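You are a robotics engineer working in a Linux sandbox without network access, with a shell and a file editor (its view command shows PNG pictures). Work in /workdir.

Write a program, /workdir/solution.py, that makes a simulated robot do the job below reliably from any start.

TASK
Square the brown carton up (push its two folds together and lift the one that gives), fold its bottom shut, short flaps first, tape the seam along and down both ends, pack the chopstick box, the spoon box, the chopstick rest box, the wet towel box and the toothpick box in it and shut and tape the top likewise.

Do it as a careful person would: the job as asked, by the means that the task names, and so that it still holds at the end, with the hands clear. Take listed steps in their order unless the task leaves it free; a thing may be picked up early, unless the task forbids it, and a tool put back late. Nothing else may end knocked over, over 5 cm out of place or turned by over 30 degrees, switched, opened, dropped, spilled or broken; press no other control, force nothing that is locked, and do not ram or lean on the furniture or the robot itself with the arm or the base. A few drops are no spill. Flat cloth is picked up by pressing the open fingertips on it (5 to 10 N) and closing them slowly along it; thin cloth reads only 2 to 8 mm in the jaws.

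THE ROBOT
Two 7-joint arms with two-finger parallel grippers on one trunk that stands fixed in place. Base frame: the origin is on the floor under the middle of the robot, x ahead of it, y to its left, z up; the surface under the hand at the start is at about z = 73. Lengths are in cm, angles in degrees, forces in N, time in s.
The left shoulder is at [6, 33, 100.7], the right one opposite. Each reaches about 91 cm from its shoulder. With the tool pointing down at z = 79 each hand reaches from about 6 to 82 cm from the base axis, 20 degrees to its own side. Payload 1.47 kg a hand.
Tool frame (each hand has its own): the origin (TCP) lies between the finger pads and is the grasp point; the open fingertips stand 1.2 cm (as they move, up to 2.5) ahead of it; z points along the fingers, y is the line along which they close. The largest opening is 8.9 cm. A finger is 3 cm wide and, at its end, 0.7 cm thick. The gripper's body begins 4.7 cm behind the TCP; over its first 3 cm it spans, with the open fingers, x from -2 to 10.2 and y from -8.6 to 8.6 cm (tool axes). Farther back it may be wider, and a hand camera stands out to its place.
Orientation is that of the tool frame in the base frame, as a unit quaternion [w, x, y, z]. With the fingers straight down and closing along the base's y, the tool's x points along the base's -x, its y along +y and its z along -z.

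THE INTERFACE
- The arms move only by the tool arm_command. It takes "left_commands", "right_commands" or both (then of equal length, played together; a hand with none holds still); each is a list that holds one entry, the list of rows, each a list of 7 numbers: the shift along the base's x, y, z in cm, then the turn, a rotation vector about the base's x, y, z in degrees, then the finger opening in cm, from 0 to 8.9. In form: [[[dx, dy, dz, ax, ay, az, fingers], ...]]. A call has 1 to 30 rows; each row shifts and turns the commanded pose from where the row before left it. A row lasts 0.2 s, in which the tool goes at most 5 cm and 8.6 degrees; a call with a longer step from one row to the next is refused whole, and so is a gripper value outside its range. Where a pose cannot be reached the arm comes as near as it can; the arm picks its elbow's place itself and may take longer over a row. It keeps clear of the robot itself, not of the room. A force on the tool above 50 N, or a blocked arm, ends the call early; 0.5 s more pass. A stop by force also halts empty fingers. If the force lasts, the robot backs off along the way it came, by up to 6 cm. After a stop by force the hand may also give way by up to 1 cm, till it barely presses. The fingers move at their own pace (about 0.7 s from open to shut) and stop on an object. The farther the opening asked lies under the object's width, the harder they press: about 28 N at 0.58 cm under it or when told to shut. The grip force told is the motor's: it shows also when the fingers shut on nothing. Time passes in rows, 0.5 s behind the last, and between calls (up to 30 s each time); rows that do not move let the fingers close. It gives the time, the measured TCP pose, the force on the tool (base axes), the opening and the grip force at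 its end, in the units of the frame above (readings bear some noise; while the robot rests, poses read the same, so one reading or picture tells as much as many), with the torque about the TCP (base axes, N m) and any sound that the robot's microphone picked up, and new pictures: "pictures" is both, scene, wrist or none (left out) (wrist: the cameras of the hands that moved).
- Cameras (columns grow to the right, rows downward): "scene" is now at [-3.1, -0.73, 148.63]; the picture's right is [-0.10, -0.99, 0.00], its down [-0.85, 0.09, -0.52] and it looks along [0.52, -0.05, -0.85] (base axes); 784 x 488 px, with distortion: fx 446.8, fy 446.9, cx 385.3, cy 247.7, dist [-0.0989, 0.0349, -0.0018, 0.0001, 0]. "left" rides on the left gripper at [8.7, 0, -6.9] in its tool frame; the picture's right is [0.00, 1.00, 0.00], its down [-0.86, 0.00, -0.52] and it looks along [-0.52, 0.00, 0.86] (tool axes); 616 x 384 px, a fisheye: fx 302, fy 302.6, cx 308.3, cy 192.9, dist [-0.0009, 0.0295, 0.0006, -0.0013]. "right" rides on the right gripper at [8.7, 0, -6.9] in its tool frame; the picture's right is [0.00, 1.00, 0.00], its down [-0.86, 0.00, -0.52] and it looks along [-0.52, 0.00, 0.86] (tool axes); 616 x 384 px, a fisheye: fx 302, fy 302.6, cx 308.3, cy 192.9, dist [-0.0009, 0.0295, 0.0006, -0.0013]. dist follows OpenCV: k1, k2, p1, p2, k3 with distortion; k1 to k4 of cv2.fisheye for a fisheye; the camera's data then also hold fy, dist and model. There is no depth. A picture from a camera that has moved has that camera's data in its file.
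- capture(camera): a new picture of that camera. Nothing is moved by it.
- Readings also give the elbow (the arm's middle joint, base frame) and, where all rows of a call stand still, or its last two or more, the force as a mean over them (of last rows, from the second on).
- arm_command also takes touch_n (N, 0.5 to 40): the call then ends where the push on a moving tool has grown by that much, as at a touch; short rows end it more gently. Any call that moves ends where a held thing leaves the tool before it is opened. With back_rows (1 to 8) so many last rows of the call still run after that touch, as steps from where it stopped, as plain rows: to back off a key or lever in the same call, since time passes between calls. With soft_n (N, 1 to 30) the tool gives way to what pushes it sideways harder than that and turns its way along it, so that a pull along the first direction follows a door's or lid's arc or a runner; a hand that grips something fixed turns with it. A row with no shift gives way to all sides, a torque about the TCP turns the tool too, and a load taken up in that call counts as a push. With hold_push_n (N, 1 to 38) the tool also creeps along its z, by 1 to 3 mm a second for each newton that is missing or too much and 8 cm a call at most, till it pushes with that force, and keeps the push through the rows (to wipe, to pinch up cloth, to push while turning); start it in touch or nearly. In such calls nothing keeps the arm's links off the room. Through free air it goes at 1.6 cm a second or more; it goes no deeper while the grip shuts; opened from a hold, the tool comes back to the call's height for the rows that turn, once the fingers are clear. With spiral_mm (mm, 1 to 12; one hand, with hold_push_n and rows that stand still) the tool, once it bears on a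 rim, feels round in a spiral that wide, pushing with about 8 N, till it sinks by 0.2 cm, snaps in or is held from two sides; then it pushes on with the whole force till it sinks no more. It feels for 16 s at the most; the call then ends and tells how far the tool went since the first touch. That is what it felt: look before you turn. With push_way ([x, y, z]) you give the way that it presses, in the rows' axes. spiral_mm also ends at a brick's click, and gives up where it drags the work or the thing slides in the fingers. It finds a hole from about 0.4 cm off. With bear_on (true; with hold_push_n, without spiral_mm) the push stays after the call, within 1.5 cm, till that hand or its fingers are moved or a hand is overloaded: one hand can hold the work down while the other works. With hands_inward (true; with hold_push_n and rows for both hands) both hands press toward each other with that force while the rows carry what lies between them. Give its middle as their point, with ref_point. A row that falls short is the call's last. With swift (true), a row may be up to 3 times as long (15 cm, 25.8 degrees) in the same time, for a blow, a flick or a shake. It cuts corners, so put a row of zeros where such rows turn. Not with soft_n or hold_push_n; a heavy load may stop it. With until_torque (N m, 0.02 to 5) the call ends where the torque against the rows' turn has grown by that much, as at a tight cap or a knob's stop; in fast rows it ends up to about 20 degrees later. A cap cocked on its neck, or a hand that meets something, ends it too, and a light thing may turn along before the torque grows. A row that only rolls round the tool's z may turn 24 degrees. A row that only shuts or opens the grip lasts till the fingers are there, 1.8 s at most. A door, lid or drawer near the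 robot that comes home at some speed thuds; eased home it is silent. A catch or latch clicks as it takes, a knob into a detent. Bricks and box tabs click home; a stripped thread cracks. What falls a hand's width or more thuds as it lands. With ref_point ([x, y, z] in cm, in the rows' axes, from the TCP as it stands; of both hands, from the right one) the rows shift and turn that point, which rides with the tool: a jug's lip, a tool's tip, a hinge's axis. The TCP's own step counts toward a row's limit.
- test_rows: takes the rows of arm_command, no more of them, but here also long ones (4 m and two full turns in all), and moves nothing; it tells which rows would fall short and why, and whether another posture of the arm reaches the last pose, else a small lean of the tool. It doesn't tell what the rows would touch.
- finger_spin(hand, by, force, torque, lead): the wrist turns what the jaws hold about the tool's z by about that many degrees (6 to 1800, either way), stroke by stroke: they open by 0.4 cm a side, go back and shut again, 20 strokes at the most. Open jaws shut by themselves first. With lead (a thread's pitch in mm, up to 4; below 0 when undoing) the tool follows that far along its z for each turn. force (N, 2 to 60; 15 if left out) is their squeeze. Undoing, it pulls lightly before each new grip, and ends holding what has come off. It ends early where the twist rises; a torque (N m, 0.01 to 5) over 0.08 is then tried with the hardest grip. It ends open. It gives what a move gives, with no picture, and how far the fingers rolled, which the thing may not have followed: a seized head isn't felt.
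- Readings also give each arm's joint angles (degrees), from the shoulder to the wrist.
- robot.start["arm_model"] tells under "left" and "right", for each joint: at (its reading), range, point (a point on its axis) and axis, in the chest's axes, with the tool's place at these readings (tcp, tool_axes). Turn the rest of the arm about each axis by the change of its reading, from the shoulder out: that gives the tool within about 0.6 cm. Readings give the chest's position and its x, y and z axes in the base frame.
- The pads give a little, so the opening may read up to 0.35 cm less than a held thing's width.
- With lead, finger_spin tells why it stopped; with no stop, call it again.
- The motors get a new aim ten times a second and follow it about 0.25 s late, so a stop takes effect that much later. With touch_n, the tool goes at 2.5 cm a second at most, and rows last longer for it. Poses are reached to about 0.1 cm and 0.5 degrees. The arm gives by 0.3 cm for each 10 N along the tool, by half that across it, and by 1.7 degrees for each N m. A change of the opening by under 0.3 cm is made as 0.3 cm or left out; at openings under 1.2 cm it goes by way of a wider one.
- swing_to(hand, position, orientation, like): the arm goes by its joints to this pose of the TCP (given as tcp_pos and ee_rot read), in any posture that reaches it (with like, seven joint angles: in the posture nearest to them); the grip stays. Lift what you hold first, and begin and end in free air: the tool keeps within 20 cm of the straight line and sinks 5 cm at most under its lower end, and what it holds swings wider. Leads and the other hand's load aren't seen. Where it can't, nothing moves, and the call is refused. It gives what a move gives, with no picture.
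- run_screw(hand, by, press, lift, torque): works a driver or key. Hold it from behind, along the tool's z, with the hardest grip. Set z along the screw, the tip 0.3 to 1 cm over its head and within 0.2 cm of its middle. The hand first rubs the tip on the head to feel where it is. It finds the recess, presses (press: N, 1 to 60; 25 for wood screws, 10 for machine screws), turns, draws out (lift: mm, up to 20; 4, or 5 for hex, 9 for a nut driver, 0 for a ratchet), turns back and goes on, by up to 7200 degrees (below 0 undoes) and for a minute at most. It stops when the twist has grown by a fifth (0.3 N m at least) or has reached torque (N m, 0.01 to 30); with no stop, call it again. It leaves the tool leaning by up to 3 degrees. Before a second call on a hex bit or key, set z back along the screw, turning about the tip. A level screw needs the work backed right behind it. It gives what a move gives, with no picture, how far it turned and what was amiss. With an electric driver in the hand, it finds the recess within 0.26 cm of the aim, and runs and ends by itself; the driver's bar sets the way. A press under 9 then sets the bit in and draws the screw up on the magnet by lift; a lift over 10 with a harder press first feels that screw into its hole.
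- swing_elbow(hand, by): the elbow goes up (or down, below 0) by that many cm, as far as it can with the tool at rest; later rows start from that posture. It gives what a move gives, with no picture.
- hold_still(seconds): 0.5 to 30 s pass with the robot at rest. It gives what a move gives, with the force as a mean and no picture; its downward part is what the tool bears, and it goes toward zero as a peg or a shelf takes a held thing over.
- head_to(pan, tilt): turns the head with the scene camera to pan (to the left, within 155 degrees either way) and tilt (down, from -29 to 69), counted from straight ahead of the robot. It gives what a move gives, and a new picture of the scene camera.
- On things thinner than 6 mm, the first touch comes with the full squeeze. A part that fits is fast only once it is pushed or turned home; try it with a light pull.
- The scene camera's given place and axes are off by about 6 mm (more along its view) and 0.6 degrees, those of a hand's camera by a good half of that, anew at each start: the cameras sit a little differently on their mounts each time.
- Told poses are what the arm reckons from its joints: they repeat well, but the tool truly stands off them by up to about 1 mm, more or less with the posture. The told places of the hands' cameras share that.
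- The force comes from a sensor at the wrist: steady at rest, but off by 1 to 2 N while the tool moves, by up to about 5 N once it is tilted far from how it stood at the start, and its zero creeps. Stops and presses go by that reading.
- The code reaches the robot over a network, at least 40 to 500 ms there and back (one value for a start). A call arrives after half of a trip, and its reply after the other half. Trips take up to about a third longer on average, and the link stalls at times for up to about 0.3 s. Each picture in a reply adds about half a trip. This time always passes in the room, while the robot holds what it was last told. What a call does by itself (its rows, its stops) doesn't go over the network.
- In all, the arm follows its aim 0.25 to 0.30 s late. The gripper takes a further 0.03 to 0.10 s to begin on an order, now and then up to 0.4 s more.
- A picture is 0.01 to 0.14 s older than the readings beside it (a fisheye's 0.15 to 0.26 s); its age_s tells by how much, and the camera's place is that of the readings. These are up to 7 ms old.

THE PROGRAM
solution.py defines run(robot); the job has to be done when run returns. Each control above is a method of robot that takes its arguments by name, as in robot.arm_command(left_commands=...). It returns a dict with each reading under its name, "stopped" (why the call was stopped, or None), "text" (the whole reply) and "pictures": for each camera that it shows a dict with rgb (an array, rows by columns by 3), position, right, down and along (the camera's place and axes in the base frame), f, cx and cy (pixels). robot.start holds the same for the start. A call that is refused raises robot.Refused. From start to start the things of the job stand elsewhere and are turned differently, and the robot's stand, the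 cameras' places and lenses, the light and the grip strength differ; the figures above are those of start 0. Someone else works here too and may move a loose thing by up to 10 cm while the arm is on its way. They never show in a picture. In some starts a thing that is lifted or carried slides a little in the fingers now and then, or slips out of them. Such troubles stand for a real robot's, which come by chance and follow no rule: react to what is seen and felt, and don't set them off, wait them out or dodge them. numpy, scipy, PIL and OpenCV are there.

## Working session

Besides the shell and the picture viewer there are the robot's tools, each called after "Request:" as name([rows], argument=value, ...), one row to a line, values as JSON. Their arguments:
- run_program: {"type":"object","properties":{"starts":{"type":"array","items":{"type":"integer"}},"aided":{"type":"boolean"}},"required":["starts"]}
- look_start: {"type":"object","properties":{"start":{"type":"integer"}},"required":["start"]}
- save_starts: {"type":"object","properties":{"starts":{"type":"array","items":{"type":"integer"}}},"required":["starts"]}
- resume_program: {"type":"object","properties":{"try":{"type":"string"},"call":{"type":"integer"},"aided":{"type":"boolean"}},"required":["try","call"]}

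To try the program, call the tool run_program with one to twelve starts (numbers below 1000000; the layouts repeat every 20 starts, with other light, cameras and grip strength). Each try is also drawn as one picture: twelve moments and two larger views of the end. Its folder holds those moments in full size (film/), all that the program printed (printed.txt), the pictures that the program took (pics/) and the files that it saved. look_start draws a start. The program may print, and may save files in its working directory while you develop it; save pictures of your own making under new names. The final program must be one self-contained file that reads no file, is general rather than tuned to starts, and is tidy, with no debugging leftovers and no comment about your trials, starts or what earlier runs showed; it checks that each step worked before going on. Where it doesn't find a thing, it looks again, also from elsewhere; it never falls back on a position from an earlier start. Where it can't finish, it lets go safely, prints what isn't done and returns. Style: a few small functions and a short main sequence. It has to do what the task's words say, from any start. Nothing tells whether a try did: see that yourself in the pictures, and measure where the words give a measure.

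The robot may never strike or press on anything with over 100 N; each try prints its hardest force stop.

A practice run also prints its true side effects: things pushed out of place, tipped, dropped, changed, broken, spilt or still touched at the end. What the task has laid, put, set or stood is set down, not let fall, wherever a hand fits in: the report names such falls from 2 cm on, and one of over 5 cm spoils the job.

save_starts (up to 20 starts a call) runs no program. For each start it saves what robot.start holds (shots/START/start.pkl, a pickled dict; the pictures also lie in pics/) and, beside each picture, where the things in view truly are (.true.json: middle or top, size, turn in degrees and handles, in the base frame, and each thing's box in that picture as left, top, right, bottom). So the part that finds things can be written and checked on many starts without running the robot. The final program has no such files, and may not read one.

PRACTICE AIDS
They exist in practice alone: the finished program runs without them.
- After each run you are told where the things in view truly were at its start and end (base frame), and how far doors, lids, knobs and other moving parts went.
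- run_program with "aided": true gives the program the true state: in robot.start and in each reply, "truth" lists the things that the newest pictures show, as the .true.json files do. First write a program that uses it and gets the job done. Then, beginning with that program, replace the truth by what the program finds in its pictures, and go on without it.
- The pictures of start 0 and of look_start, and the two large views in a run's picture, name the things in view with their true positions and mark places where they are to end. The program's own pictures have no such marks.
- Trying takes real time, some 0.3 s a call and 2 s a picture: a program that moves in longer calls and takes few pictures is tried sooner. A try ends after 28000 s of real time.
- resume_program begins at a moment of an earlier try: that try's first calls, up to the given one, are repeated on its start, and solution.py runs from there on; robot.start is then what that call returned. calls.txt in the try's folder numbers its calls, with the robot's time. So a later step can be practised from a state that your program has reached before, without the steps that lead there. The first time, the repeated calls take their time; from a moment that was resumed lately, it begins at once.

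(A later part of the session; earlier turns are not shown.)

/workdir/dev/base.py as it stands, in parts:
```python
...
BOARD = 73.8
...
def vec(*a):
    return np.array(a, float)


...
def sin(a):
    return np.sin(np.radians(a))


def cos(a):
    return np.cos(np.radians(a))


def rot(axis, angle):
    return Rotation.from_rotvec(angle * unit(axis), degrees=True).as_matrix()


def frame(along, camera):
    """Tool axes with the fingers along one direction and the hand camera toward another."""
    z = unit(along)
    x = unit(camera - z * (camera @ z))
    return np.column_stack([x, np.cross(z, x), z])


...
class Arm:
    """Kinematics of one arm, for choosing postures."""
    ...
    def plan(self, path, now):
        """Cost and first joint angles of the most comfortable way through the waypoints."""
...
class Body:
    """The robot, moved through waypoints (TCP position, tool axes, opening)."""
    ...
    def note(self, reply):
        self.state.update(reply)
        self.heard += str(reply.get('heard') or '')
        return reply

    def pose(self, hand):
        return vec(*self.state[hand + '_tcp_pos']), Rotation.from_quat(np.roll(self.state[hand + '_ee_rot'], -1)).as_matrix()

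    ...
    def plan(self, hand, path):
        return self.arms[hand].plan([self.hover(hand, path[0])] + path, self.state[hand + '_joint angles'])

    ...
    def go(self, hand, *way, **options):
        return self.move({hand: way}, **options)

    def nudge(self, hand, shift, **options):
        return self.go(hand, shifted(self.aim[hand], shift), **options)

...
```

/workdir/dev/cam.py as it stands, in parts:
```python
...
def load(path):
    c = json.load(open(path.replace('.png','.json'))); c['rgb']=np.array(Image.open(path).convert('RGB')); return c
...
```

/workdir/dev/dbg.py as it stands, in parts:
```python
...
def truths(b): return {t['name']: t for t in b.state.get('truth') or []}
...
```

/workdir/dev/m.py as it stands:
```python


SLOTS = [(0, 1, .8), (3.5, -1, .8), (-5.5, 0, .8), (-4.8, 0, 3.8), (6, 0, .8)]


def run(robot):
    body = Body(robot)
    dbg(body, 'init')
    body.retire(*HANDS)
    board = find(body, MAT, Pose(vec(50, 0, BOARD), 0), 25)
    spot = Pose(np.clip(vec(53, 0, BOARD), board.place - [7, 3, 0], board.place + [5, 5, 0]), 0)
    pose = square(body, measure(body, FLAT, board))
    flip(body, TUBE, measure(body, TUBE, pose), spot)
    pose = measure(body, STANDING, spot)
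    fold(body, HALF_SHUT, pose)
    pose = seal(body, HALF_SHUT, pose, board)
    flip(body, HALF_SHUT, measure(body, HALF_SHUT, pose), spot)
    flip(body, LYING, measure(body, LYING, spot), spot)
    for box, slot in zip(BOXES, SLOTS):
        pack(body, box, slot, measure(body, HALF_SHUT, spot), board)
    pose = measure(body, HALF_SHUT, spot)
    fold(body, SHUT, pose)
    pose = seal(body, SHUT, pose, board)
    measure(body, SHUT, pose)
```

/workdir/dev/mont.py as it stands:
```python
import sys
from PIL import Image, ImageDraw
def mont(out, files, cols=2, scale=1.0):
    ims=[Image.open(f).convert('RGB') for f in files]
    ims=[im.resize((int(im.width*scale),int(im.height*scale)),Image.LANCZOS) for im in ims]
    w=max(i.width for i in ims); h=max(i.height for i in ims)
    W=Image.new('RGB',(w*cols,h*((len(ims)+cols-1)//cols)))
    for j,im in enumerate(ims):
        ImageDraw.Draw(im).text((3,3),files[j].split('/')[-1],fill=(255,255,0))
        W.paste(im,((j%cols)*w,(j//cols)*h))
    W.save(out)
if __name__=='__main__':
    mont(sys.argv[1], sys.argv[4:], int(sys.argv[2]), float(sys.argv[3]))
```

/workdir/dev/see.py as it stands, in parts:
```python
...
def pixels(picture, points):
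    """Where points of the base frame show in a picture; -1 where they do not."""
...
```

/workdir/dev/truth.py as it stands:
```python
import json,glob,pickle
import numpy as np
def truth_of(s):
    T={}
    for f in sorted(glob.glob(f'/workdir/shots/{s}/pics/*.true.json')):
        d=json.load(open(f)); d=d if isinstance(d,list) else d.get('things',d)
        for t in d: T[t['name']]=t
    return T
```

View /workdir/runs/025_start0/film.png

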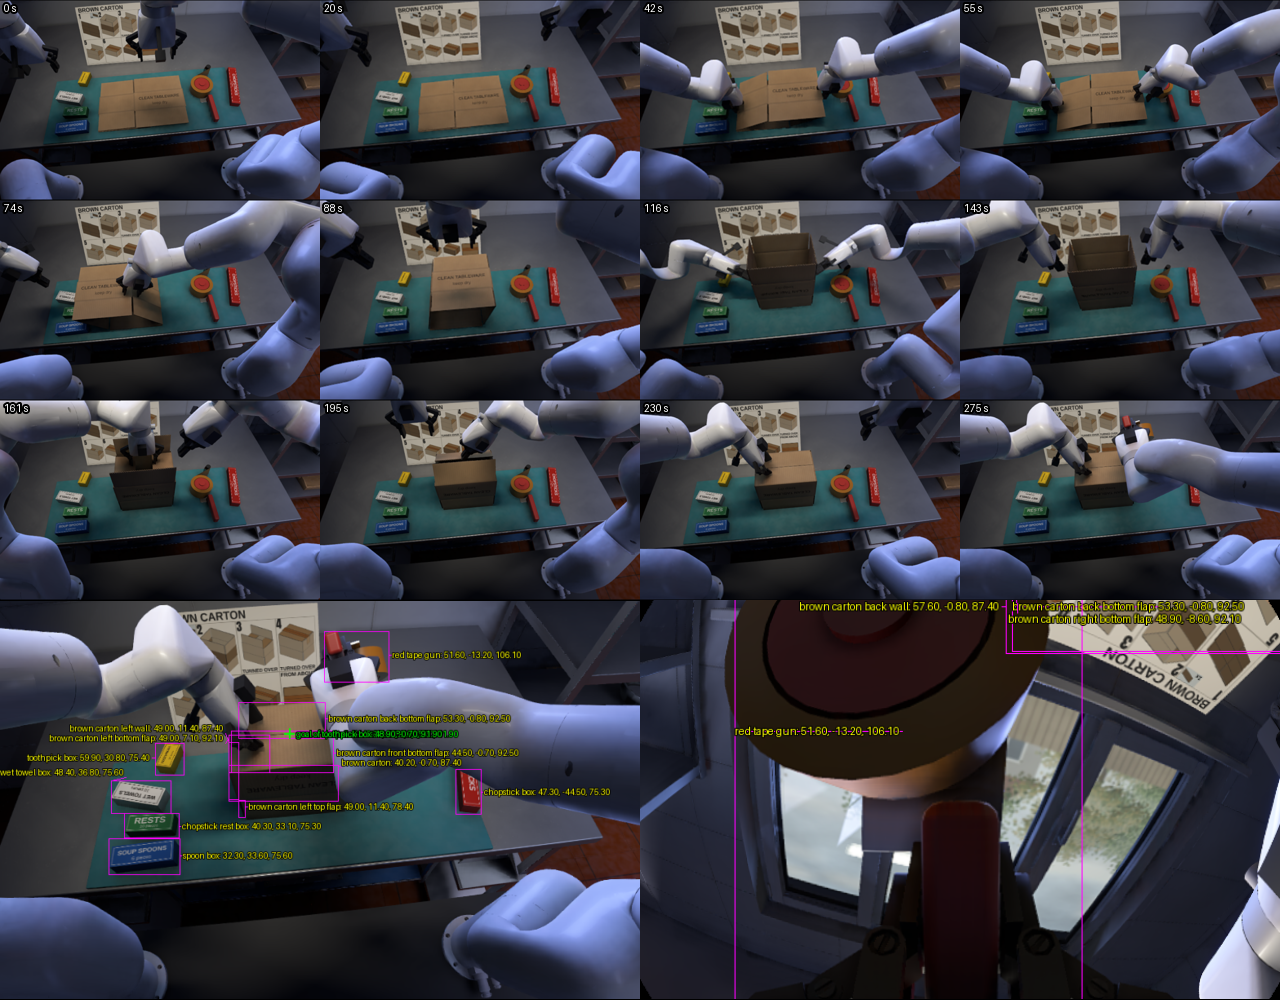

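```bash
cd /workdir; sed -n 28,45p runs/009_start0/printed.txt | cut -c1-220; tail -52 runs/009_start0/solution.py; grep -n -i "tap\|roll" runs/024_start0/printed.txt | cut -c1-200 | head -40
```

```text
left off t 54.9 l [40.8 37.4 96.5] F[0 0 0] w0.0 r [40.8 -7.4 92.5] F[-1 -2  6] w5.13
    W 82.0 82.0 98.0 B 0.0 -0.0 0.1 0.0 T 0.0 None 0.1 0.0 [43.6, 5.4, 74.0] -90.0 0
STOP stopped in row 9 (right hand): the held thing left the tool; the commanded pose is now the measured one
105 t 57.8 r [40.8 -1.4 92. ] F[ 1 -1  3] w5.04
    W 106.7 106.7 73.3 B 0.0 -0.0 0.1 0.0 T 0.0 -0.0 0.1 0.0 [43.6, 5.4, 74.0] -90.0 0
125 t 60.4 r [40.8  3.4 89.7] F[1 0 3] w5.04
    W 106.7 124.8 55.2 B 0.0 -0.0 0.1 0.0 T 0.0 -0.0 0.1 0.0 [43.6, 5.4, 74.0] -90.0 0
135 t 62.2 r [40.8  5.2 87.7] F[ 0 -1  2] w5.04
    W 106.7 135.0 45.0 B 0.0 -0.0 0.1 0.0 T 0.0 -0.0 0.1 0.0 [43.6, 5.4, 74.0] -90.0 0
137 t 64.0 r [40.9  5.6 87.7] F[ 1 -2  7] w5.17
    W 106.7 135.0 45.0 B 0.0 -0.0 0.1 0.0 T 0.0 -0.0 0.1 0.0 [43.8, 5.8, 74.0] -90.0 0
139 t 65.2 r [41.   5.7 87.7] F[ -4 -11  17] w5.17
    W 106.7 135.0 45.0 B 0.0 -0.0 0.1 0.0 T 0.0 -0.0 0.1 0.0 [43.8, 5.9, 74.0] -90.0 0
STOP stopped in row 3 (right hand): the held thing left the tool; the commanded pose is now the measured one
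    W 94.1 94.1 85.9 B 0.0 -0.0 0.2 0.0 T 0.0 -0.0 0.1 0.0 [43.8, 5.9, 74.0] -90.0 0
    print(' ' * 2400)
def square(b, c, yaw):
    Q = rot(Z, yaw); ex, ey = Q[:, 0], Q[:, 1]; R0 = Q @ UP_CAM; RF = rot(ex, 20) @ R0; W = 5
    A = c + ey * 12 - ex * 2.8; A[2] = BOARD; C = A - ey * 41
    stop = lambda p, t=0: pad(p + Z * .7 * sind(t), rot(ex, -t) @ R0, 0)
    fork = lambda p: pad(p, RF, W, 1)
    plan_swing(b, 'left', [stop(A + Z * 10), stop(A), stop(A - ey * 7, 25)])
    plan_swing(b, 'right', [stop(C + Z * 10), stop(C), fork(C + ey * 29 + Z * 12)])
    both(b, [stop(A + Z * 10)] * 3 + [stop(A - ey * .5 + Z * 2.2), stop(A + ey * 2.4 + Z * 2.2), stop(A + ey * 1.5 + Z * 1.5)],
         [stop(C + Z * 10)] * 3 + [stop(C - ey * 1.5 + Z * k) for k in (5, 2.5, 1.7)], step=2)
    for h in ('left', 'right'):
        b.go(h, b.cmd[h][0] - Z * 2.2, step=.3, touch_n=3); brief(b, 'board', [h])
        b.go(h, b.pose(h)[0] + Z * .2)
    b.go('right', b.cmd['right'][0] + ey * 3.5, step=.25, touch_n=5); brief(b, 'touch')
    L, R = [b.pose(h)[0] - Z * reach(0) for h in ('left', 'right')]
    print('gap', (L - R) @ ey - 1.4)
    give = 0
    for _ in range(4):
        f = (b.force('left') - b.force('right')) @ ey / 2
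        if f > 27: break
        give += (30 - f) / 22
        both(b, [stop(L - ey * give)], [stop(R + ey * give)], step=.4); brief(b, 'load')
    def corner(a): return L - ey * (24.7 + .8 * sind(a) + 17 * cosd(a)) + Z * (.6 + 17 * sind(a))
    def push(a, loaded=1):
        load = np.interp(a, [12, 22, 40], [give, .7 * give, .25]) * loaded
        r = R + ey * (17 * (1 - cosd(a)) + load) + Z * (17 * (sind(a) - sind(2)) - np.interp(a, [15, 50], [0, 2.5]))
        return stop(L - ey * load, np.interp(a, [45, 70], [0, 12])), stop(r)
    def run(w, **k): return both(b, [x[0] for x in w], [x[1] for x in w], turn=4, **k)
    for seg in (np.arange(2.7, 9, .7), [10, 12, 14, 17, 20, 24], [28, 32, 36, 40], range(45, 80, 5)):
        run([push(a) for a in seg], step=.9, pictures='scene'); brief(b, round(seg[-1])); angles(b)
    run([push(a, 0) for a in range(65, 10, -10)], step=2)
    def at(a, press=0):
        load = np.interp(a, [15, 40, 80, 90], [.5, .7, .3, 0])
        shift = np.interp(a, [45, 70], [0, 6]); depth = W * sind(20)
        q = corner(a) + ey * (load - shift + (depth * sind(20) / cosd(20) if a < 70 else (depth - .4) * cosd(a) / sind(a))) + Z * (.3 - press - depth)
        return stop(L - ey * shift, np.interp(a, [50, 80], [0, 25])), fork(q)
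    p, _, _ = at(15)[1]
    b.play({'right': b.rows('right', [(b.cmd['right'][0] - ey * .5 + Z * 8,), (p - ey * 2 + Z * 8, RF, W)], 3)}, pictures='scene'); angles(b)
    b.go('right', p - ey * 2, step=2, pictures='scene'); angles(b)
    for seg in ([15, 20, 25, 30, 35, 40, 45], range(50, 85, 5)):
        run([at(a) for a in seg], step=1, pictures='scene'); brief(b, seg[-1]); angles(b)
    b.go('right', *at(82, .8)[1], step=.3); brief(b, 'press')
    b.go('left', b.cmd['left'][0] + ey * 6 + Z * 14, step=3)
    b.go('left', b.cmd['left'][0] + ey * 12 + Z * 6, pictures='scene'); brief(b, 'left off'); angles(b)
    for seg in (range(85, 110, 5), range(110, 130, 5), [130, 133, 135], [137], [139]):
        b.play({'right': b.rows('right', [at(a, np.interp(a, [90, 120], [.8, .5]))[1] for a in seg], 1)}, pictures='scene'); brief(b, seg[-1], ['right']); angles(b)
        if b.force('right')[2] > 25: break
    b.play({'right': b.rows('right', [at(a)[1] for a in range(130, 65, -10)], 2)})
    b.go('right', b.cmd['right'][0] - ey * 3 + Z * 6, pictures='scene'); angles(b)
def run(robot):
    b = Bot(robot); t = b.truth['brown carton']
    square(b, V(*t['centre']), t['yaw'] + 90)
```

```bash
cd /workdir; tail -32 runs/025_start0/calls.txt | cut -c1-260; cat dev/t1.py; cat runs/024_start0/printed.txt | cut -c1-200
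```

```text
110 219.7 s capture
111 221.5 s swing_to
112 224.6 s arm_command
113 225.8 s hold_still
114 226.1 s capture
115 229.6 s arm_command
116 229.9 s capture
117 231.2 s swing_to
118 232.8 s arm_command
119 234.1 s hold_still
120 234.4 s capture
121 237.4 s arm_command
122 240.2 s arm_command
123 242.0 s arm_command
124 243.5 s arm_command
125 250.5 s arm_command
126 253.1 s arm_command
127 254.9 s arm_command
128 256.5 s arm_command
129 258.0 s arm_command
130 259.0 s arm_command
131 262.6 s arm_command
132 263.8 s arm_command
133 265.1 s arm_command
134 266.3 s arm_command
135 267.5 s arm_command
136 269.6 s arm_command
137 270.6 s arm_command
138 271.6 s arm_command
139 272.7 s arm_command
140 273.8 s arm_command
141 274.8 s arm_command
exec(open('/workdir/dev/base.py').read())
import pickle
st=pickle.load(open('/workdir/shots/0/start.pkl','rb')); A=Arm(st,'right')
def sh(r): return f'{r[0][0]:4.0f}' if r else '   -'
for G0,name in ((UP_CAM,'cam on roll'),(DOWN,'cam on handle')):
 for gam in (0,25,45):
  G=gun_grip(gam,G0)
  print(name,gam,'pick:',*[sh(A.postures([(V(x,y,76.7),G),(V(x,y,86.7),G)],60)) for x,y in((34.5,-28),(36,-44),(40,-30),(41,-43),(46,-20),(62,-30))])
  for c in (V(44,10,0),V(46,-2,0),V(60,0,0),V(60,10,0)):
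    out=[]
    for psi in (0,25,45,70,90,110):
      u=rot(Z,psi)@Y
      for z in (92.4,84):
        path=[gun_pose(c+u*s+Z*(z+h),u,phi,G) for s,h,phi in ((-13.6,-5,0),(-13.6,1,5),(-5,1.2,15),(5,1.2,30),(13.6,1,45),(13.6,-5,45),(13.6,-5,20))]
        out.append(sh(A.postures(path,60)))
      out.append('|')
    print('   ',c[:2],*out)
turn [ 10.9 -24.1  11.8] F [ 0. -1. -3.] [ 14 -33  15 140 -55  71 -25]
turn [  2.8 -32.1   4.8] F [ 2. -2. -2.] [  16  -48    7  159 -105   48  -61]
turn [ -0.  -19.1   3. ] F [ 1. -2. -3.] [  26  -46    7  159 -120   36  -50]
-12.399999999999999 [  0.1 -13.2  -6.1] F [-0. -6.  0.] [  30  -26   20  158 -117   57  -36]
corner [  0.  -12.    1.9] F [-0.  0.  0.] [  31  -34   16  153 -111   48  -49] heard: rip
0.536 [  0.1 -12.6   0.7] F [-1. -5.  7.] [  31  -33   16  154 -112   49  -48]
-7 [ 0.4 -8.4  0.9] F [-0. -8. 14.] [  32  -25   22  147 -107   55  -50]
-2 [ 0.1 -2.2  1.2] F [-0. -0.  8.] [  33  -16   27  140 -104   61  -50] heard: rip, snap, rip
  STOP stopped in row 3 (left hand): the held thing left the tool; the commanded pose is now the measured one
4 [0.1 4.  1.3] F [ 0. -1.  7.] [  38   10   35  116 -105   79  -77] heard: rip, rip
10 [-0.1  9.8  1.2] F [-0. -0.  5.] [  52   36   32   88 -111   89 -108] heard: rip, rip
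[11.2, 4.7, 28.3, 109.9, -2.1, 65.8, 40.4]
pin t 255.7 l [44.8  2.  95.1] F[-2  4 17] w0.0 r [ 44.6  25.5 108.9] F[ 2 -2  4] w2.2
edge [-0.1 14.1 -0.4] F [ 0.  0. -0.] [  57   45   30   76 -113   90 -110] heard: rip
12.68 [-0.1 13.4 -0.5] F [0. 6. 0.] [  56   42   31   80 -113   89 -107]
down [-0.1 13.3 -6. ] F [0. 5. 0.] [  56   47   31   81 -115   91 -102] heard: rip
    W 89.9 89.9 90.1 B 90.0 - 90.3 90.3 T 0.0 -0.0 -0.5 - [36.0, 5.1, 87.4] -90.0 90
off [ 0.  15.4 -5.9] F [0. 0. 0.] [  59   52   30   72 -116   91 -107]
back [ 10.9 -24.3  11.9] F [-1.  1.  0.] [ 15 -33  14 140 -56  72 -24] heard: snap
[7.6, -25.9, -2.4, 135.9, -0.8, 70.4, 6.1]
    W - 89.9 90.1 B - 90.0 90.3 90.3 T - -0.0 0.9 - [35.8, 5.1, 87.4] -90.0 90
```

```bash
cd /workdir; cat > dev/e1.py <<'E'


def show(body, tag):
    r = body.note(body.robot.hold_still(seconds=.5))
    body.note(body.robot.capture(camera='right'))
    t = truths(body).get('red tape gun', {})
    p, R = body.pose('right')
    print(tag, 't', r['t'], 'F', r['right_contact_force'], 'T', r['right_torque'], 'w', r['right_width'], r['right_finger_force'], 'in tool', (vec(*t['centre']) - p) @ R, t['yaw'], t['tilt'])
    return t


def run(robot):
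    body = Body(robot)
    body.aim['right'] = (*body.aim['right'][:2], 0)
    body.aim['left'] = (*body.aim['left'][:2], 8)
    print(show(body, 'grip'))
    for k in range(3):
        body.nudge('right', Z * 1, step=.5); show(body, 'up')
    body.note(robot.hold_still(seconds=5)); show(body, 'wait')
    body.nudge('right', Z * 5, step=2); show(body, 'up 2')
    body.nudge('right', Z * 15); show(body, 'up fast')
    body.go('right', (vec(44, -32, 111), frame(vec(1, -1.4, -1), Y), 0)); show(body, 'turn')
    body.go('right', (vec(46, -30, 115), rot(Z, -25) @ frame(X, -Z), 0)); show(body, 'turn')
E
sh dev/mk.sh dev/e1.py; cat dev/mk.sh; python3 -c "
import json;d=json.load(open('shots/0/pics/000_scene.true.json'))
for t in (d if isinstance(d,list) else d['things']):
    if 'gun' in t['name']: print(t)"
```

```text
cd /workdir/dev; cat base.py see.py dbg.py find.py square.py flip.py fold.py tape.py pack.py m.py $1 > ../solution.py
{'name': 'red tape gun', 'centre': [43.9, -28.4, 76.7], 'size': [30.7, 12.5, 5.8], 'yaw': 0.0, 'tilt': 0, 'foot_top_z': [73.8, 79.6], 'handles': [[34.5, -30.1, 76.7]], 'box': [464, 157, 537, 299]}cat: dev/e1.py: No such file or directory
```

Request:
resume_program(try="025_start0", call=123, aided=true)

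```text
start 0: the program crashed; ended at 246 s after 1 calls; force stops 0; side effects: none; picture: runs/026_start0/film.png
truly, at the start (base frame, cm): brown carton middle [43.6, 10.6, 74.0], turned -90.0 degrees; chopstick box middle [47.3, -44.5, 75.3], turned 166.0 degrees; brown carton inside top [39.1, 10.6, 82.6], turned -90.0 degrees; spoon box middle [32.3, 33.6, 75.6], turned -88.0 degrees; chopstick rest box middle [40.3, 33.1, 75.3], turned -93.0 degrees; wet towel box middle [48.4, 36.8, 75.6], turned 74.0 degrees; toothpick box middle [59.9, 30.8, 75.4], turned -14.0 degrees; brown carton back bottom flap middle [34.2, -6.4, 75.0], turned to 0.0 degrees (shut 90.0, open 0.0); brown carton back wall middle [43.5, -6.4, 75.0], turned to 178.0 degrees (shut 90.0, open 0.0); teal prep board middle [44.1, 1.1, 73.4], turned -90.0 degrees; brown carton back top flap middle [52.9, -6.4, 75.0], turned to 0.0 degrees (shut 90.0, open 0.0); brown carton left wall middle [43.6, 14.1, 74.7], turned to 2.0 degrees (shut 90.0, open 0.0); brown carton left bottom flap middle [34.6, 14.1, 74.7], turned to 0.0 degrees (shut 90.0, open 0.0); brown carton front bottom flap middle [34.2, 10.6, 74.0], turned to 0.0 degrees (shut 90.0, open 0.0); brown carton left top flap middle [52.6, 14.1, 74.7], turned to 0.0 degrees (shut 90.0, open 0.0); red tape gun middle [43.9, -28.4, 76.7], turned 0.0 degrees
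truly, at the end (base frame, cm): brown carton middle [40.0, -0.8, 87.4], turned -90.0 degrees; chopstick box middle [47.3, -44.5, 75.3], turned 166.0 degrees; brown carton inside top [48.7, -0.8, 91.9], turned -90.0 degrees; spoon box middle [32.3, 33.6, 75.6], turned -88.0 degrees; chopstick rest box middle [40.3, 33.1, 75.3], turned -93.0 degrees; wet towel box middle [48.4, 36.8, 75.6], turned 74.0 degrees; toothpick box middle [59.9, 30.8, 75.4], turned -14.0 degrees; brown carton front bottom flap middle [43.4, -0.8, 95.2], turned to 52.1 degrees (shut 90.0, open 0.0); brown carton left bottom flap middle [48.7, 7.1, 92.3], turned to 87.5 degrees (shut 90.0, open 0.0); brown carton right bottom flap middle [48.7, -8.7, 92.3], turned to 87.5 degrees (shut 90.0, open 0.0); brown carton left wall middle [48.8, 11.4, 87.4], turned to 89.9 degrees (shut 90.0, open 0.0); brown carton right wall middle [48.6, -13.0, 87.4], turned to 89.9 degrees (shut 90.0, open 0.0); brown carton back bottom flap middle [54.0, -0.8, 95.2], turned to 52.1 degrees (shut 90.0, open 0.0)
truly, parts that move: brown carton back bottom flap turns from 90 (shut) to 0 (open) degrees: 0 at the start, -1.4 to 90.3 on the way, 52.1 at the end; brown carton back wall turns from 90 (shut) to 0 (open) degrees: 178 at the start, 45 to 178 on the way, 90.1 at the end; brown carton back top flap turns from 90 (shut) to 0 (open) degrees: 0 at the start, -0.9 to 6.6 on the way, 2.6 at the end; brown carton left wall turns from 90 (shut) to 0 (open) degrees: 2 at the start, 2 to 135 on the way, 89.9 at the end; brown carton left bottom flap turns from 90 (shut) to 0 (open) degrees: 0 at the start, 0 to 98 on the way, 87.5 at the end; brown carton front bottom flap turns from 90 (shut) to 0 (open) degrees: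 0 at the start, -1.5 to 90.3 on the way, 52.1 at the end; brown carton left top flap turns from 90 (shut) to 0 (open) degrees: 0 at the start, 0 to 0 on the way, 0 at the end; brown carton front top flap turns from 90 (shut) to 0 (open) degrees: 0 at the start, -0.7 to 4.3 on the way, -0.4 at the end
  242 init l[48.9  6.1 94.4]F[ 0 -1 19]w8.2 r[ 39.  -30.1  76.7]F[-1 -1  4]w2.2
  246 SHORT [ 30.2  22.8 119.4] 1.3193295506971159 0.9984606169558556 [-2.0, -42.2, -0.2, 120.8, 25.4, 101.3, 92.4]
Traceback (most recent call last):
  File "solution.py", line 689, in run
    body.retire(*HANDS)
    ~~~~~~~~~~~^^^^^^^^
  File "solution.py", line 147, in retire
    self.move({h: [shifted(self.aim[h], Z * np.clip(108 - self.aim[h][0][2], 0, 30)), self.hover(h, self.aim[h])] for h in hands})
    ~~~~~~~~~^^^^^^^^^^^^^^^^^^^^^^^^^^^^^^^^^^^^^^^^^^^^^^^^^^^^^^^^^^^^^^^^^^^^^^^^^^^^^^^^^^^^^^^^^^^^^^^^^^^^^^^^^^^^^^^^^^^^^
  File "solution.py", line 182, in move
    self.check_arrival(ways)
    ~~~~~~~~~~~~~~~~~~^^^^^^
  File "solution.py", line 199, in check_arrival
    raise Trouble(f'the {hand} hand fell short of its aim')
<run_path>.Trouble: the left hand fell short of its aim
```

```bash
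cd /workdir; sh dev/mk.sh e1.py; tail -5 solution.py
```

```text
    body.note(robot.hold_still(seconds=5)); show(body, 'wait')
    body.nudge('right', Z * 5, step=2); show(body, 'up 2')
    body.nudge('right', Z * 15); show(body, 'up fast')
    body.go('right', (vec(44, -32, 111), frame(vec(1, -1.4, -1), Y), 0)); show(body, 'turn')
    body.go('right', (vec(46, -30, 115), rot(Z, -25) @ frame(X, -Z), 0)); show(body, 'turn')
```

Request:
resume_program(try="025_start0", call=123, aided=true)

```text
start 0: the program ran to its end; ended at 276 s after 26 calls; force stops 0; side effects: ware carton back bottom is still touched; ware carton front bottom is still touched; ware gun is still touched; picture: runs/027_start0/film.png
truly, at the start (base frame, cm): brown carton middle [43.6, 10.6, 74.0], turned -90.0 degrees; chopstick box middle [47.3, -44.5, 75.3], turned 166.0 degrees; brown carton inside top [39.1, 10.6, 82.6], turned -90.0 degrees; spoon box middle [32.3, 33.6, 75.6], turned -88.0 degrees; chopstick rest box middle [40.3, 33.1, 75.3], turned -93.0 degrees; wet towel box middle [48.4, 36.8, 75.6], turned 74.0 degrees; toothpick box middle [59.9, 30.8, 75.4], turned -14.0 degrees; brown carton back bottom flap middle [34.2, -6.4, 75.0], turned to 0.0 degrees (shut 90.0, open 0.0); brown carton back wall middle [43.5, -6.4, 75.0], turned to 178.0 degrees (shut 90.0, open 0.0); teal prep board middle [44.1, 1.1, 73.4], turned -90.0 degrees; brown carton back top flap middle [52.9, -6.4, 75.0], turned to 0.0 degrees (shut 90.0, open 0.0); brown carton left wall middle [43.6, 14.1, 74.7], turned to 2.0 degrees (shut 90.0, open 0.0); brown carton left bottom flap middle [34.6, 14.1, 74.7], turned to 0.0 degrees (shut 90.0, open 0.0); brown carton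 front bottom flap middle [34.2, 10.6, 74.0], turned to 0.0 degrees (shut 90.0, open 0.0); brown carton left top flap middle [52.6, 14.1, 74.7], turned to 0.0 degrees (shut 90.0, open 0.0); red tape gun middle [43.9, -28.4, 76.7], turned 0.0 degrees
truly, at the end (base frame, cm): brown carton middle [40.2, -0.7, 87.4], turned -91.0 degrees; chopstick box middle [47.3, -44.5, 75.3], turned 166.0 degrees; brown carton inside top [48.9, -0.8, 91.9], turned -91.0 degrees; spoon box middle [32.3, 33.6, 75.6], turned -88.0 degrees; chopstick rest box middle [40.3, 33.1, 75.3], turned -93.0 degrees; wet towel box middle [48.4, 36.8, 75.6], turned 74.0 degrees; toothpick box middle [59.9, 30.8, 75.4], turned -14.0 degrees; brown carton left bottom flap middle [49.0, 7.1, 92.1], turned to 90.0 degrees (shut 90.0, open 0.0); brown carton front bottom flap middle [44.6, -0.8, 92.5], turned to 90.3 degrees (shut 90.0, open 0.0); brown carton back bottom flap middle [53.3, -0.8, 92.5], turned to 90.3 degrees (shut 90.0, open 0.0); brown carton left wall middle [49.1, 11.4, 87.4], turned to 90.0 degrees (shut 90.0, open 0.0); red tape gun middle [47.7, -32.8, 109.5], turned -25.0 degrees; brown carton back wall middle [57.6, -0.9, 87.4], turned to 90.0 degrees (shut 90.0, open 0.0); brown carton right bottom flap middle [48.8, -8.7, 92.1], turned to 90.0 degrees (shut 90.0, open 0.0); brown carton left top flap middle [49.1, 11.4, 78.4], turned to 0.0 degrees (shut 90.0, open 0.0); brown carton front top flap middle [40.2, -0.7, 78.1], turned to -0.2 degrees (shut 90.0, open 0.0)
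truly, parts that move: brown carton back bottom flap turns from 90 (shut) to 0 (open) degrees: 0 at the start, 0 to 90.3 on the way, 90.3 at the end; brown carton back wall turns from 90 (shut) to 0 (open) degrees: 178 at the start, 90 to 178 on the way, 90 at the end; brown carton back top flap turns from 90 (shut) to 0 (open) degrees: 0 at the start, 0 to 2.2 on the way, 2 at the end; brown carton left wall turns from 90 (shut) to 0 (open) degrees: 2 at the start, 2 to 90 on the way, 90 at the end; brown carton left bottom flap turns from 90 (shut) to 0 (open) degrees: 0 at the start, 0 to 90 on the way, 90 at the end; brown carton front bottom flap turns from 90 (shut) to 0 (open) degrees: 0 at the start, 0 to 90.3 on the way, 90.3 at the end; brown carton left top flap turns from 90 (shut) to 0 (open) degrees: 0 at the start, 0 to 0 on the way, 0 at the end; brown carton right bottom flap turns from 90 (shut) to 0 (open) degrees: 90 at the start, 90 to 90 on the way, 90 at the end
grip t 243.3 F [0.7, -2.0, 3.4] T [-0.04, 0.24, -0.13] w 2.2 27.4 in tool [ 4.9 -1.8  0.1] 0.0 0
{'name': 'red tape gun', 'centre': [43.9, -28.3, 76.7], 'size': [30.7, 12.5, 5.8], 'yaw': 0.0, 'tilt': 0, 'foot_top_z': [73.8, 79.6], 'handles': [[34.5, -30.1, 76.7]]}
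up t 246.2 F [0.0, 0.1, -3.6] T [-0.11, 0.27, -0.01] w 2.2 28.2 in tool [ 4.9 -1.8  0.2] 1.0 2
up t 249.1 F [0.4, 0.1, -4.0] T [-0.1, 0.35, -0.01] w 2.2 28.7 in tool [ 5.  -1.7  0.4] 1.0 5
up t 252.0 F [0.0, 0.2, -3.3] T [-0.12, 0.24, -0.01] w 2.2 28.0 in tool [ 5.1 -1.7  0.6] 1.0 9
wait t 259.5 F [-0.1, 0.3, -3.0] T [-0.15, 0.21, -0.01] w 2.2 27.8 in tool [ 5.1 -1.7  0.6] 1.0 9
up 2 t 262.6 F [-0.1, 0.3, -2.0] T [-0.12, 0.09, 0.0] w 2.2 28.0 in tool [ 5.4 -1.7  2. ] 1.0 26
up fast t 266.1 F [0.4, 0.0, -3.8] T [-0.08, 0.36, -0.01] w 2.2 28.3 in tool [ 5.4 -1.8  2.8] 1.0 37
turn t 271.0 F [0.5, -0.8, -3.0] T [0.09, 0.31, 0.0] w 2.2 28.1 in tool [ 5.4 -1.7  2.7] 12.0 84
turn t 275.7 F [1.3, -1.5, -3.1] T [0.22, 0.27, 0.13] w 2.2 28.1 in tool [ 5.4 -1.8  2.8] -25.0 126
```

```bash
cd /workdir; cat > dev/t1.py <<'E'
exec(open('/workdir/dev/base.py').read())
import pickle
np.set_printoptions(precision=0, suppress=True, linewidth=200)
st=pickle.load(open('/workdir/shots/0/start.pkl','rb')); A=Arm(st,'right'); print(A.range.T)
S=frame(X*sin(36)-Z*cos(36),X)
def roller(c,psi,place,up,tilt):
    al=rot(Z,psi)@Y; down,behind=-Z*cos(tilt)-al*sin(tilt),Z*sin(tilt)-al*cos(tilt)
    G=np.column_stack([down,behind,np.cross(down,behind)])
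    return c+al*place+Z*up-down*18.25+behind*3.35, G@S, 0
for c in (vec(49,0,92.5),vec(49,0,84.3),vec(53,8,92.5),vec(59,0,92.5),vec(59,0,84.3)):
  for psi in (-20,0,20):
    path=[roller(c,psi,*a) for a in ((-19,3,0),(-15,-6,0),(-13,1,5),(-7,1,15),(4,1,30),(12,1,45),(14,-6,45))]
    k,q=A.plan(path,np.zeros(7)); out=[f'{k:5.1f}',q]
    for sg in (1,-1):
        pick=(vec(c[0]-8,-30,76.7),S,0); mid=[(vec(44,-32,105),rot(vec(1,0,-1),sg*a)@S,0) for a in (0,45,90,135)]
        k,q=A.plan([pick]+mid+path,np.zeros(7)); out+=[f'{k:5.1f}',q]
    print(c,psi,*out)
E
python3 dev/t1.py
```

```text
[[-175. -116. -175.   -3. -175.  -95. -175.]
 [ 175.  118.  175.  181.  175.  178.  175.]]
[49.  0. 92.] -20   inf None   inf None   inf None
[49.  0. 92.] 0  16.8 [  52.  -44.  -26.  143.  -65.   41. -118.]   inf None  31.8 [  87.  -27.  -97.  161. -142.   26.  120.]
[49.  0. 92.] 20  12.3 [  72.  -39.  -53.  133.  -60.   25. -145.]  54.9 [ -8.  18.  20. 174.  15. -48.  -5.]  29.9 [  87.  -27.  -97.  161. -142.   26.  120.]
[49.  0. 84.] -20   inf None   inf None   inf None
[49.  0. 84.] 0  15.7 [  38.  -37.  -23.  152.  -76.   24. -105.]   inf None  31.0 [  87.  -27.  -97.  161. -142.   26.  120.]
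[49.  0. 84.] 20  17.6 [  72.  -31.  -63.  138.  -78.   11. -129.]   inf None  29.9 [  87.  -27.  -97.  161. -142.   26.  120.]
[53.  8. 92.] -20   inf None   inf None   inf None
[53.  8. 92.] 0   inf None   inf None   inf None
[53.  8. 92.] 20  12.6 [  74.  -17.  -53.  124.  -42.   15. -148.]   inf None  26.0 [-25.  22.  37. 166.  24. -44. -18.]
[59.  0. 92.] -20   inf None   inf None   inf None
[59.  0. 92.] 0   inf None   inf None   inf None
[59.  0. 92.] 20  15.7 [  99.  -32.  -80.  115.  -57.   22. -151.]  50.4 [  8.  21.  -2. 157.   7. -34.   1.]  42.2 [ 43.  28. -43. 156. -22. -36.  32.]
[59.  0. 84.] -20   inf None   inf None   inf None
[59.  0. 84.] 0   inf None   inf None   inf None
[59.  0. 84.] 20  16.7 [  18.   13.  -21.   99. -125.  -26.  -62.]   inf None  25.7 [ 48.  30. -49. 155. -28. -37.  39.]
```

```bash
cd /workdir; ls runs/027_start0/pics/*.png; python3 dev/mont.py v/a.png 3 0.7 $(ls runs/027_start0/pics/*right.png | sed -n '2p;5p;7p;8p;9p;10p')
```

```text
runs/027_start0/pics/155_right.png
runs/027_start0/pics/158_right.png
runs/027_start0/pics/161_right.png
runs/027_start0/pics/164_right.png
runs/027_start0/pics/168_right.png
runs/027_start0/pics/171_right.png
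runs/027_start0/pics/174_right.png
runs/027_start0/pics/177_right.png
runs/027_start0/pics/181_right.png
```

View /workdir/v/a.png

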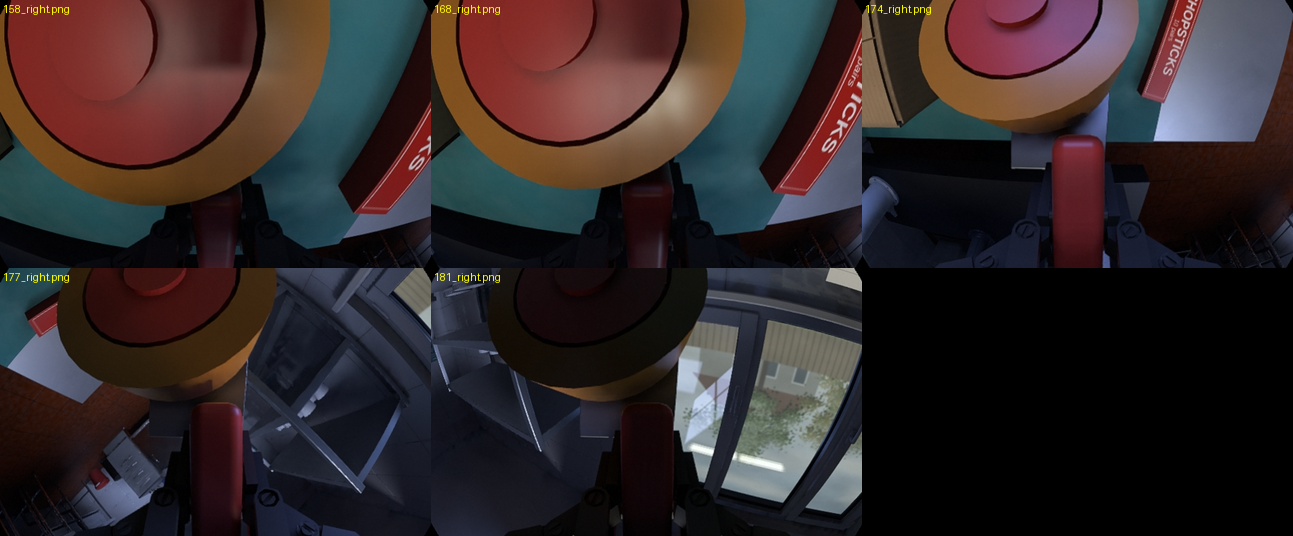

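```bash
cd /workdir; cat > dev/t1.py <<'E'
exec(open('/workdir/dev/base.py').read())
import pickle, json, glob
np.set_printoptions(precision=0, suppress=True, linewidth=200)
st=pickle.load(open('/workdir/shots/0/start.pkl','rb')); A=Arm(st,'right')
def truth(s):
    T={}
    for f in glob.glob(f'/workdir/shots/{s}/pics/*.true.json'):
        d=json.load(open(f))
        for t in (d if isinstance(d,list) else d['things']): T[t['name']]=t
    return T
S=frame(X*sin(18)-Z*cos(18),-X)
def roller(c,psi,place,up,tilt):
    al=rot(Z,psi)@Y; down,behind=-Z*cos(tilt)-al*sin(tilt),Z*sin(tilt)-al*cos(tilt)
    G=np.column_stack([down,behind,np.cross(down,behind)])
    return c+al*place+Z*up-down*18.25+behind*3.35, G@S, 0
if __name__=='__main__':
  for s in range(20):
    T=truth(s); g=T.get('red tape gun'); b=T.get('teal prep board'); ch=T.get('chopstick box')
    if not g: print(s,'no gun'); continue
    c=T['brown carton']; board=vec(*c['centre'])+vec(.5,-9.5,0); spot=np.clip(vec(53,0,0),board-[7,3,0],board+[5,5,0])
    R=rot(Z,g['yaw']); p=vec(*g['centre'])+R@vec(-4.1,-1.7,0)
    out=[s,'board',board[:2],'spot',spot[:2],'gun',p[:2],g['yaw'],'chop',ch and (vec(*ch['centre'][:2]),ch['yaw'])]
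    spot[2]=92.5
    path=[roller(spot,0,*a) for a in ((-19,3,0),(-15,-6,0),(-13,1,5),(-7,1,15),(4,1,30),(12,1,45),(14,-6,45))]
    for sg in (1,-1):
        mid=[(vec(44,-32,105),rot(vec(1,0,-1),sg*a)@S,0) for a in (45,90,135)]
        k,q=A.plan([(p,R@S,0),(p+Z*20,R@S,0)]+mid+path,np.zeros(7)); out+=[f'{k:5.1f}',q]
    print(*out)
E
python3 dev/t1.py
```

```text
0 board [44.  1.] spot [49.  0.] gun [ 40. -30.] 0.0 chop (array([ 47., -44.]), 166.0)  36.0 [  29.   10.  -31.  143. -151.  -11.  -28.]  32.5 [ 36.   2. -16. 165.  55.  -7. 144.]
1 board [66.  1.] spot [59.  0.] gun [ 61. -30.] 0.0 chop (array([ 70., -44.]), 146.0)  25.7 [  34.   54.  -53.   93. -116.  -45.  -44.]  39.1 [ 47.  37. -42. 121.  59.  22. 141.]
2 no gun
3 no gun
4 no gun
5 board [45.  4.] spot [50.  0.] gun [ 42. -28.] 1.0 chop (array([ 50., -40.]), 171.0)  31.0 [  48.   15.  -51.  144. -124.  -14.  -54.]  36.4 [-74. -37. 100. 156.  93.  27. 124.]
6 board [50. 12.] spot [53.  8.] gun [ 45. -20.] 0.0 chop (array([ 58., -32.]), 169.0)   inf None   inf None
7 board [45. -6.] spot [50. -0.] gun [ 41. -37.] 1.0 chop (array([ 41., -51.]), -162.0)  33.4 [  20.   12.  -43.  148. -110.  -16.  -88.]  30.3 [ -5.   4.  12. 159.  68.  -3. 117.]
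8 no gun
9 no gun
10 no gun
11 no gun
12 no gun
13 board [ 45. -12.] spot [50. -7.] gun [ 40. -43.] -1.0 chop (array([ 38., -56.]), -15.0)  33.8 [  13.   16.  -48.  148. -105.  -22. -103.]  28.5 [ 15.   4. -21. 158.  74.   3. 103.]
14 board [49. 12.] spot [53.  9.] gun [ 46. -20.] 1.0 chop (array([ 59., -35.]), 176.0)   inf None   inf None
15 board [50.  4.] spot [53.  2.] gun [ 45. -27.] 0.0 chop (array([ 49., -38.]), 0.0)  28.9 [  57.   26.  -60.  138. -111.  -23.  -61.]  36.5 [-83. -39. 106. 149.  89.  27. 128.]
16 board [40. -0.] spot [45.  0.] gun [ 35. -32.] -1.0 chop (array([ 39., -47.]), -146.0)  43.3 [  43.    3.  -41.  151. -173.   -8.   -4.]  35.2 [ 42.  -6. -21. 174.  58. -10. 143.]
17 no gun
18 no gun
19 no gun
```

```bash
cd /workdir; cat > dev/e2.py <<'E'
exec(open('/workdir/dev/show.py').read().split("if __name__=='__main__':\n    ims")[0])
L=pickle.load(open('/workdir/runs/025_start0/look011.pkl','rb')); pic=L['picture']; print(L['tag'],L['thing'],L['pose'])
p0=vec(39.8,-30.1,BOARD)
ims=[]
for z in (0.5,4.5,5.4):
    xs=np.arange(22,-13,-.05); ys=np.arange(10,-8,-.05)
    g=p0+Z*z+xs[:,None,None]*X+ys[None,:,None]*Y
    im=cv2.remap(pic['rgb'],pixels(pic,g),None,cv2.INTER_CUBIC); im=np.uint8(255*(im/255)**.6)
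    for x in range(-12,22,2):
        r=int((22-x)/.05); cv2.line(im,(0,r),(12,r),(255,255,0)); cv2.putText(im,str(x),(14,r+4),0,.4,(255,255,0)); im[r,::8]=255
    for y in range(-6,10,2):
        c=int((10-y)/.05); cv2.putText(im,str(y),(c-5,12),0,.4,(255,255,0)); im[::8,c]=255
    ims.append(im)
Image.fromarray(np.hstack(ims)).save('/workdir/v/a.png')
E
python3 dev/e2.py; cat dev/vt.py | head -20
```

```text
survey GUN (array([ 39. , -30. ,  73.8]), np.float64(0.5))
import sys,time,pickle; sys.path.insert(0,'/workdir/dev')
from truth import truth_of
exec(open('/workdir/dev/base.py').read()+open('/workdir/dev/see.py').read())
np.set_printoptions(precision=1,suppress=True,linewidth=200)
def true_pose(T,th):
    n={'board':'teal prep board','carton':'brown carton','tape gun':'red tape gun'}.get(th.name,th.name)
    if n not in T: return None
    t=T[n]; c=vec(*t['centre'][:2],BOARD); y=t['yaw']
    if th is MAT: return Pose(c,y+90)
    if th is FLAT: return Pose(c+rot(Z,y+90)@vec(0,-8.8,0),y+90)
    if th is GUN: return Pose(c+rot(Z,y)@vec(-4.1,-1.7,0),y)
    return Pose(c,y)
def err(p,t,sym=180): return np.r_[(p.place-t.place)[:2],(p.yaw-t.yaw+sym/2)%sym-sym/2]
if __name__=='__main__':
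  for s in map(int,sys.argv[1:]):
    st=pickle.load(open(f'/workdir/shots/{s}/start.pkl','rb')); P=st['pictures']; T=truth_of(s); t0=time.time()
    mat,q=match([P['scene']],MAT,Pose(vec(50,0,BOARD),0),25,np.arange(-6,7,3),1); mat,q=refine([P['scene']],MAT,mat)
    print(s,'mat',err(mat,true_pose(T,MAT)),round(q,2))
    for th in [FLAT,GUN]+BOXES:
        t=true_pose(T,th)
```

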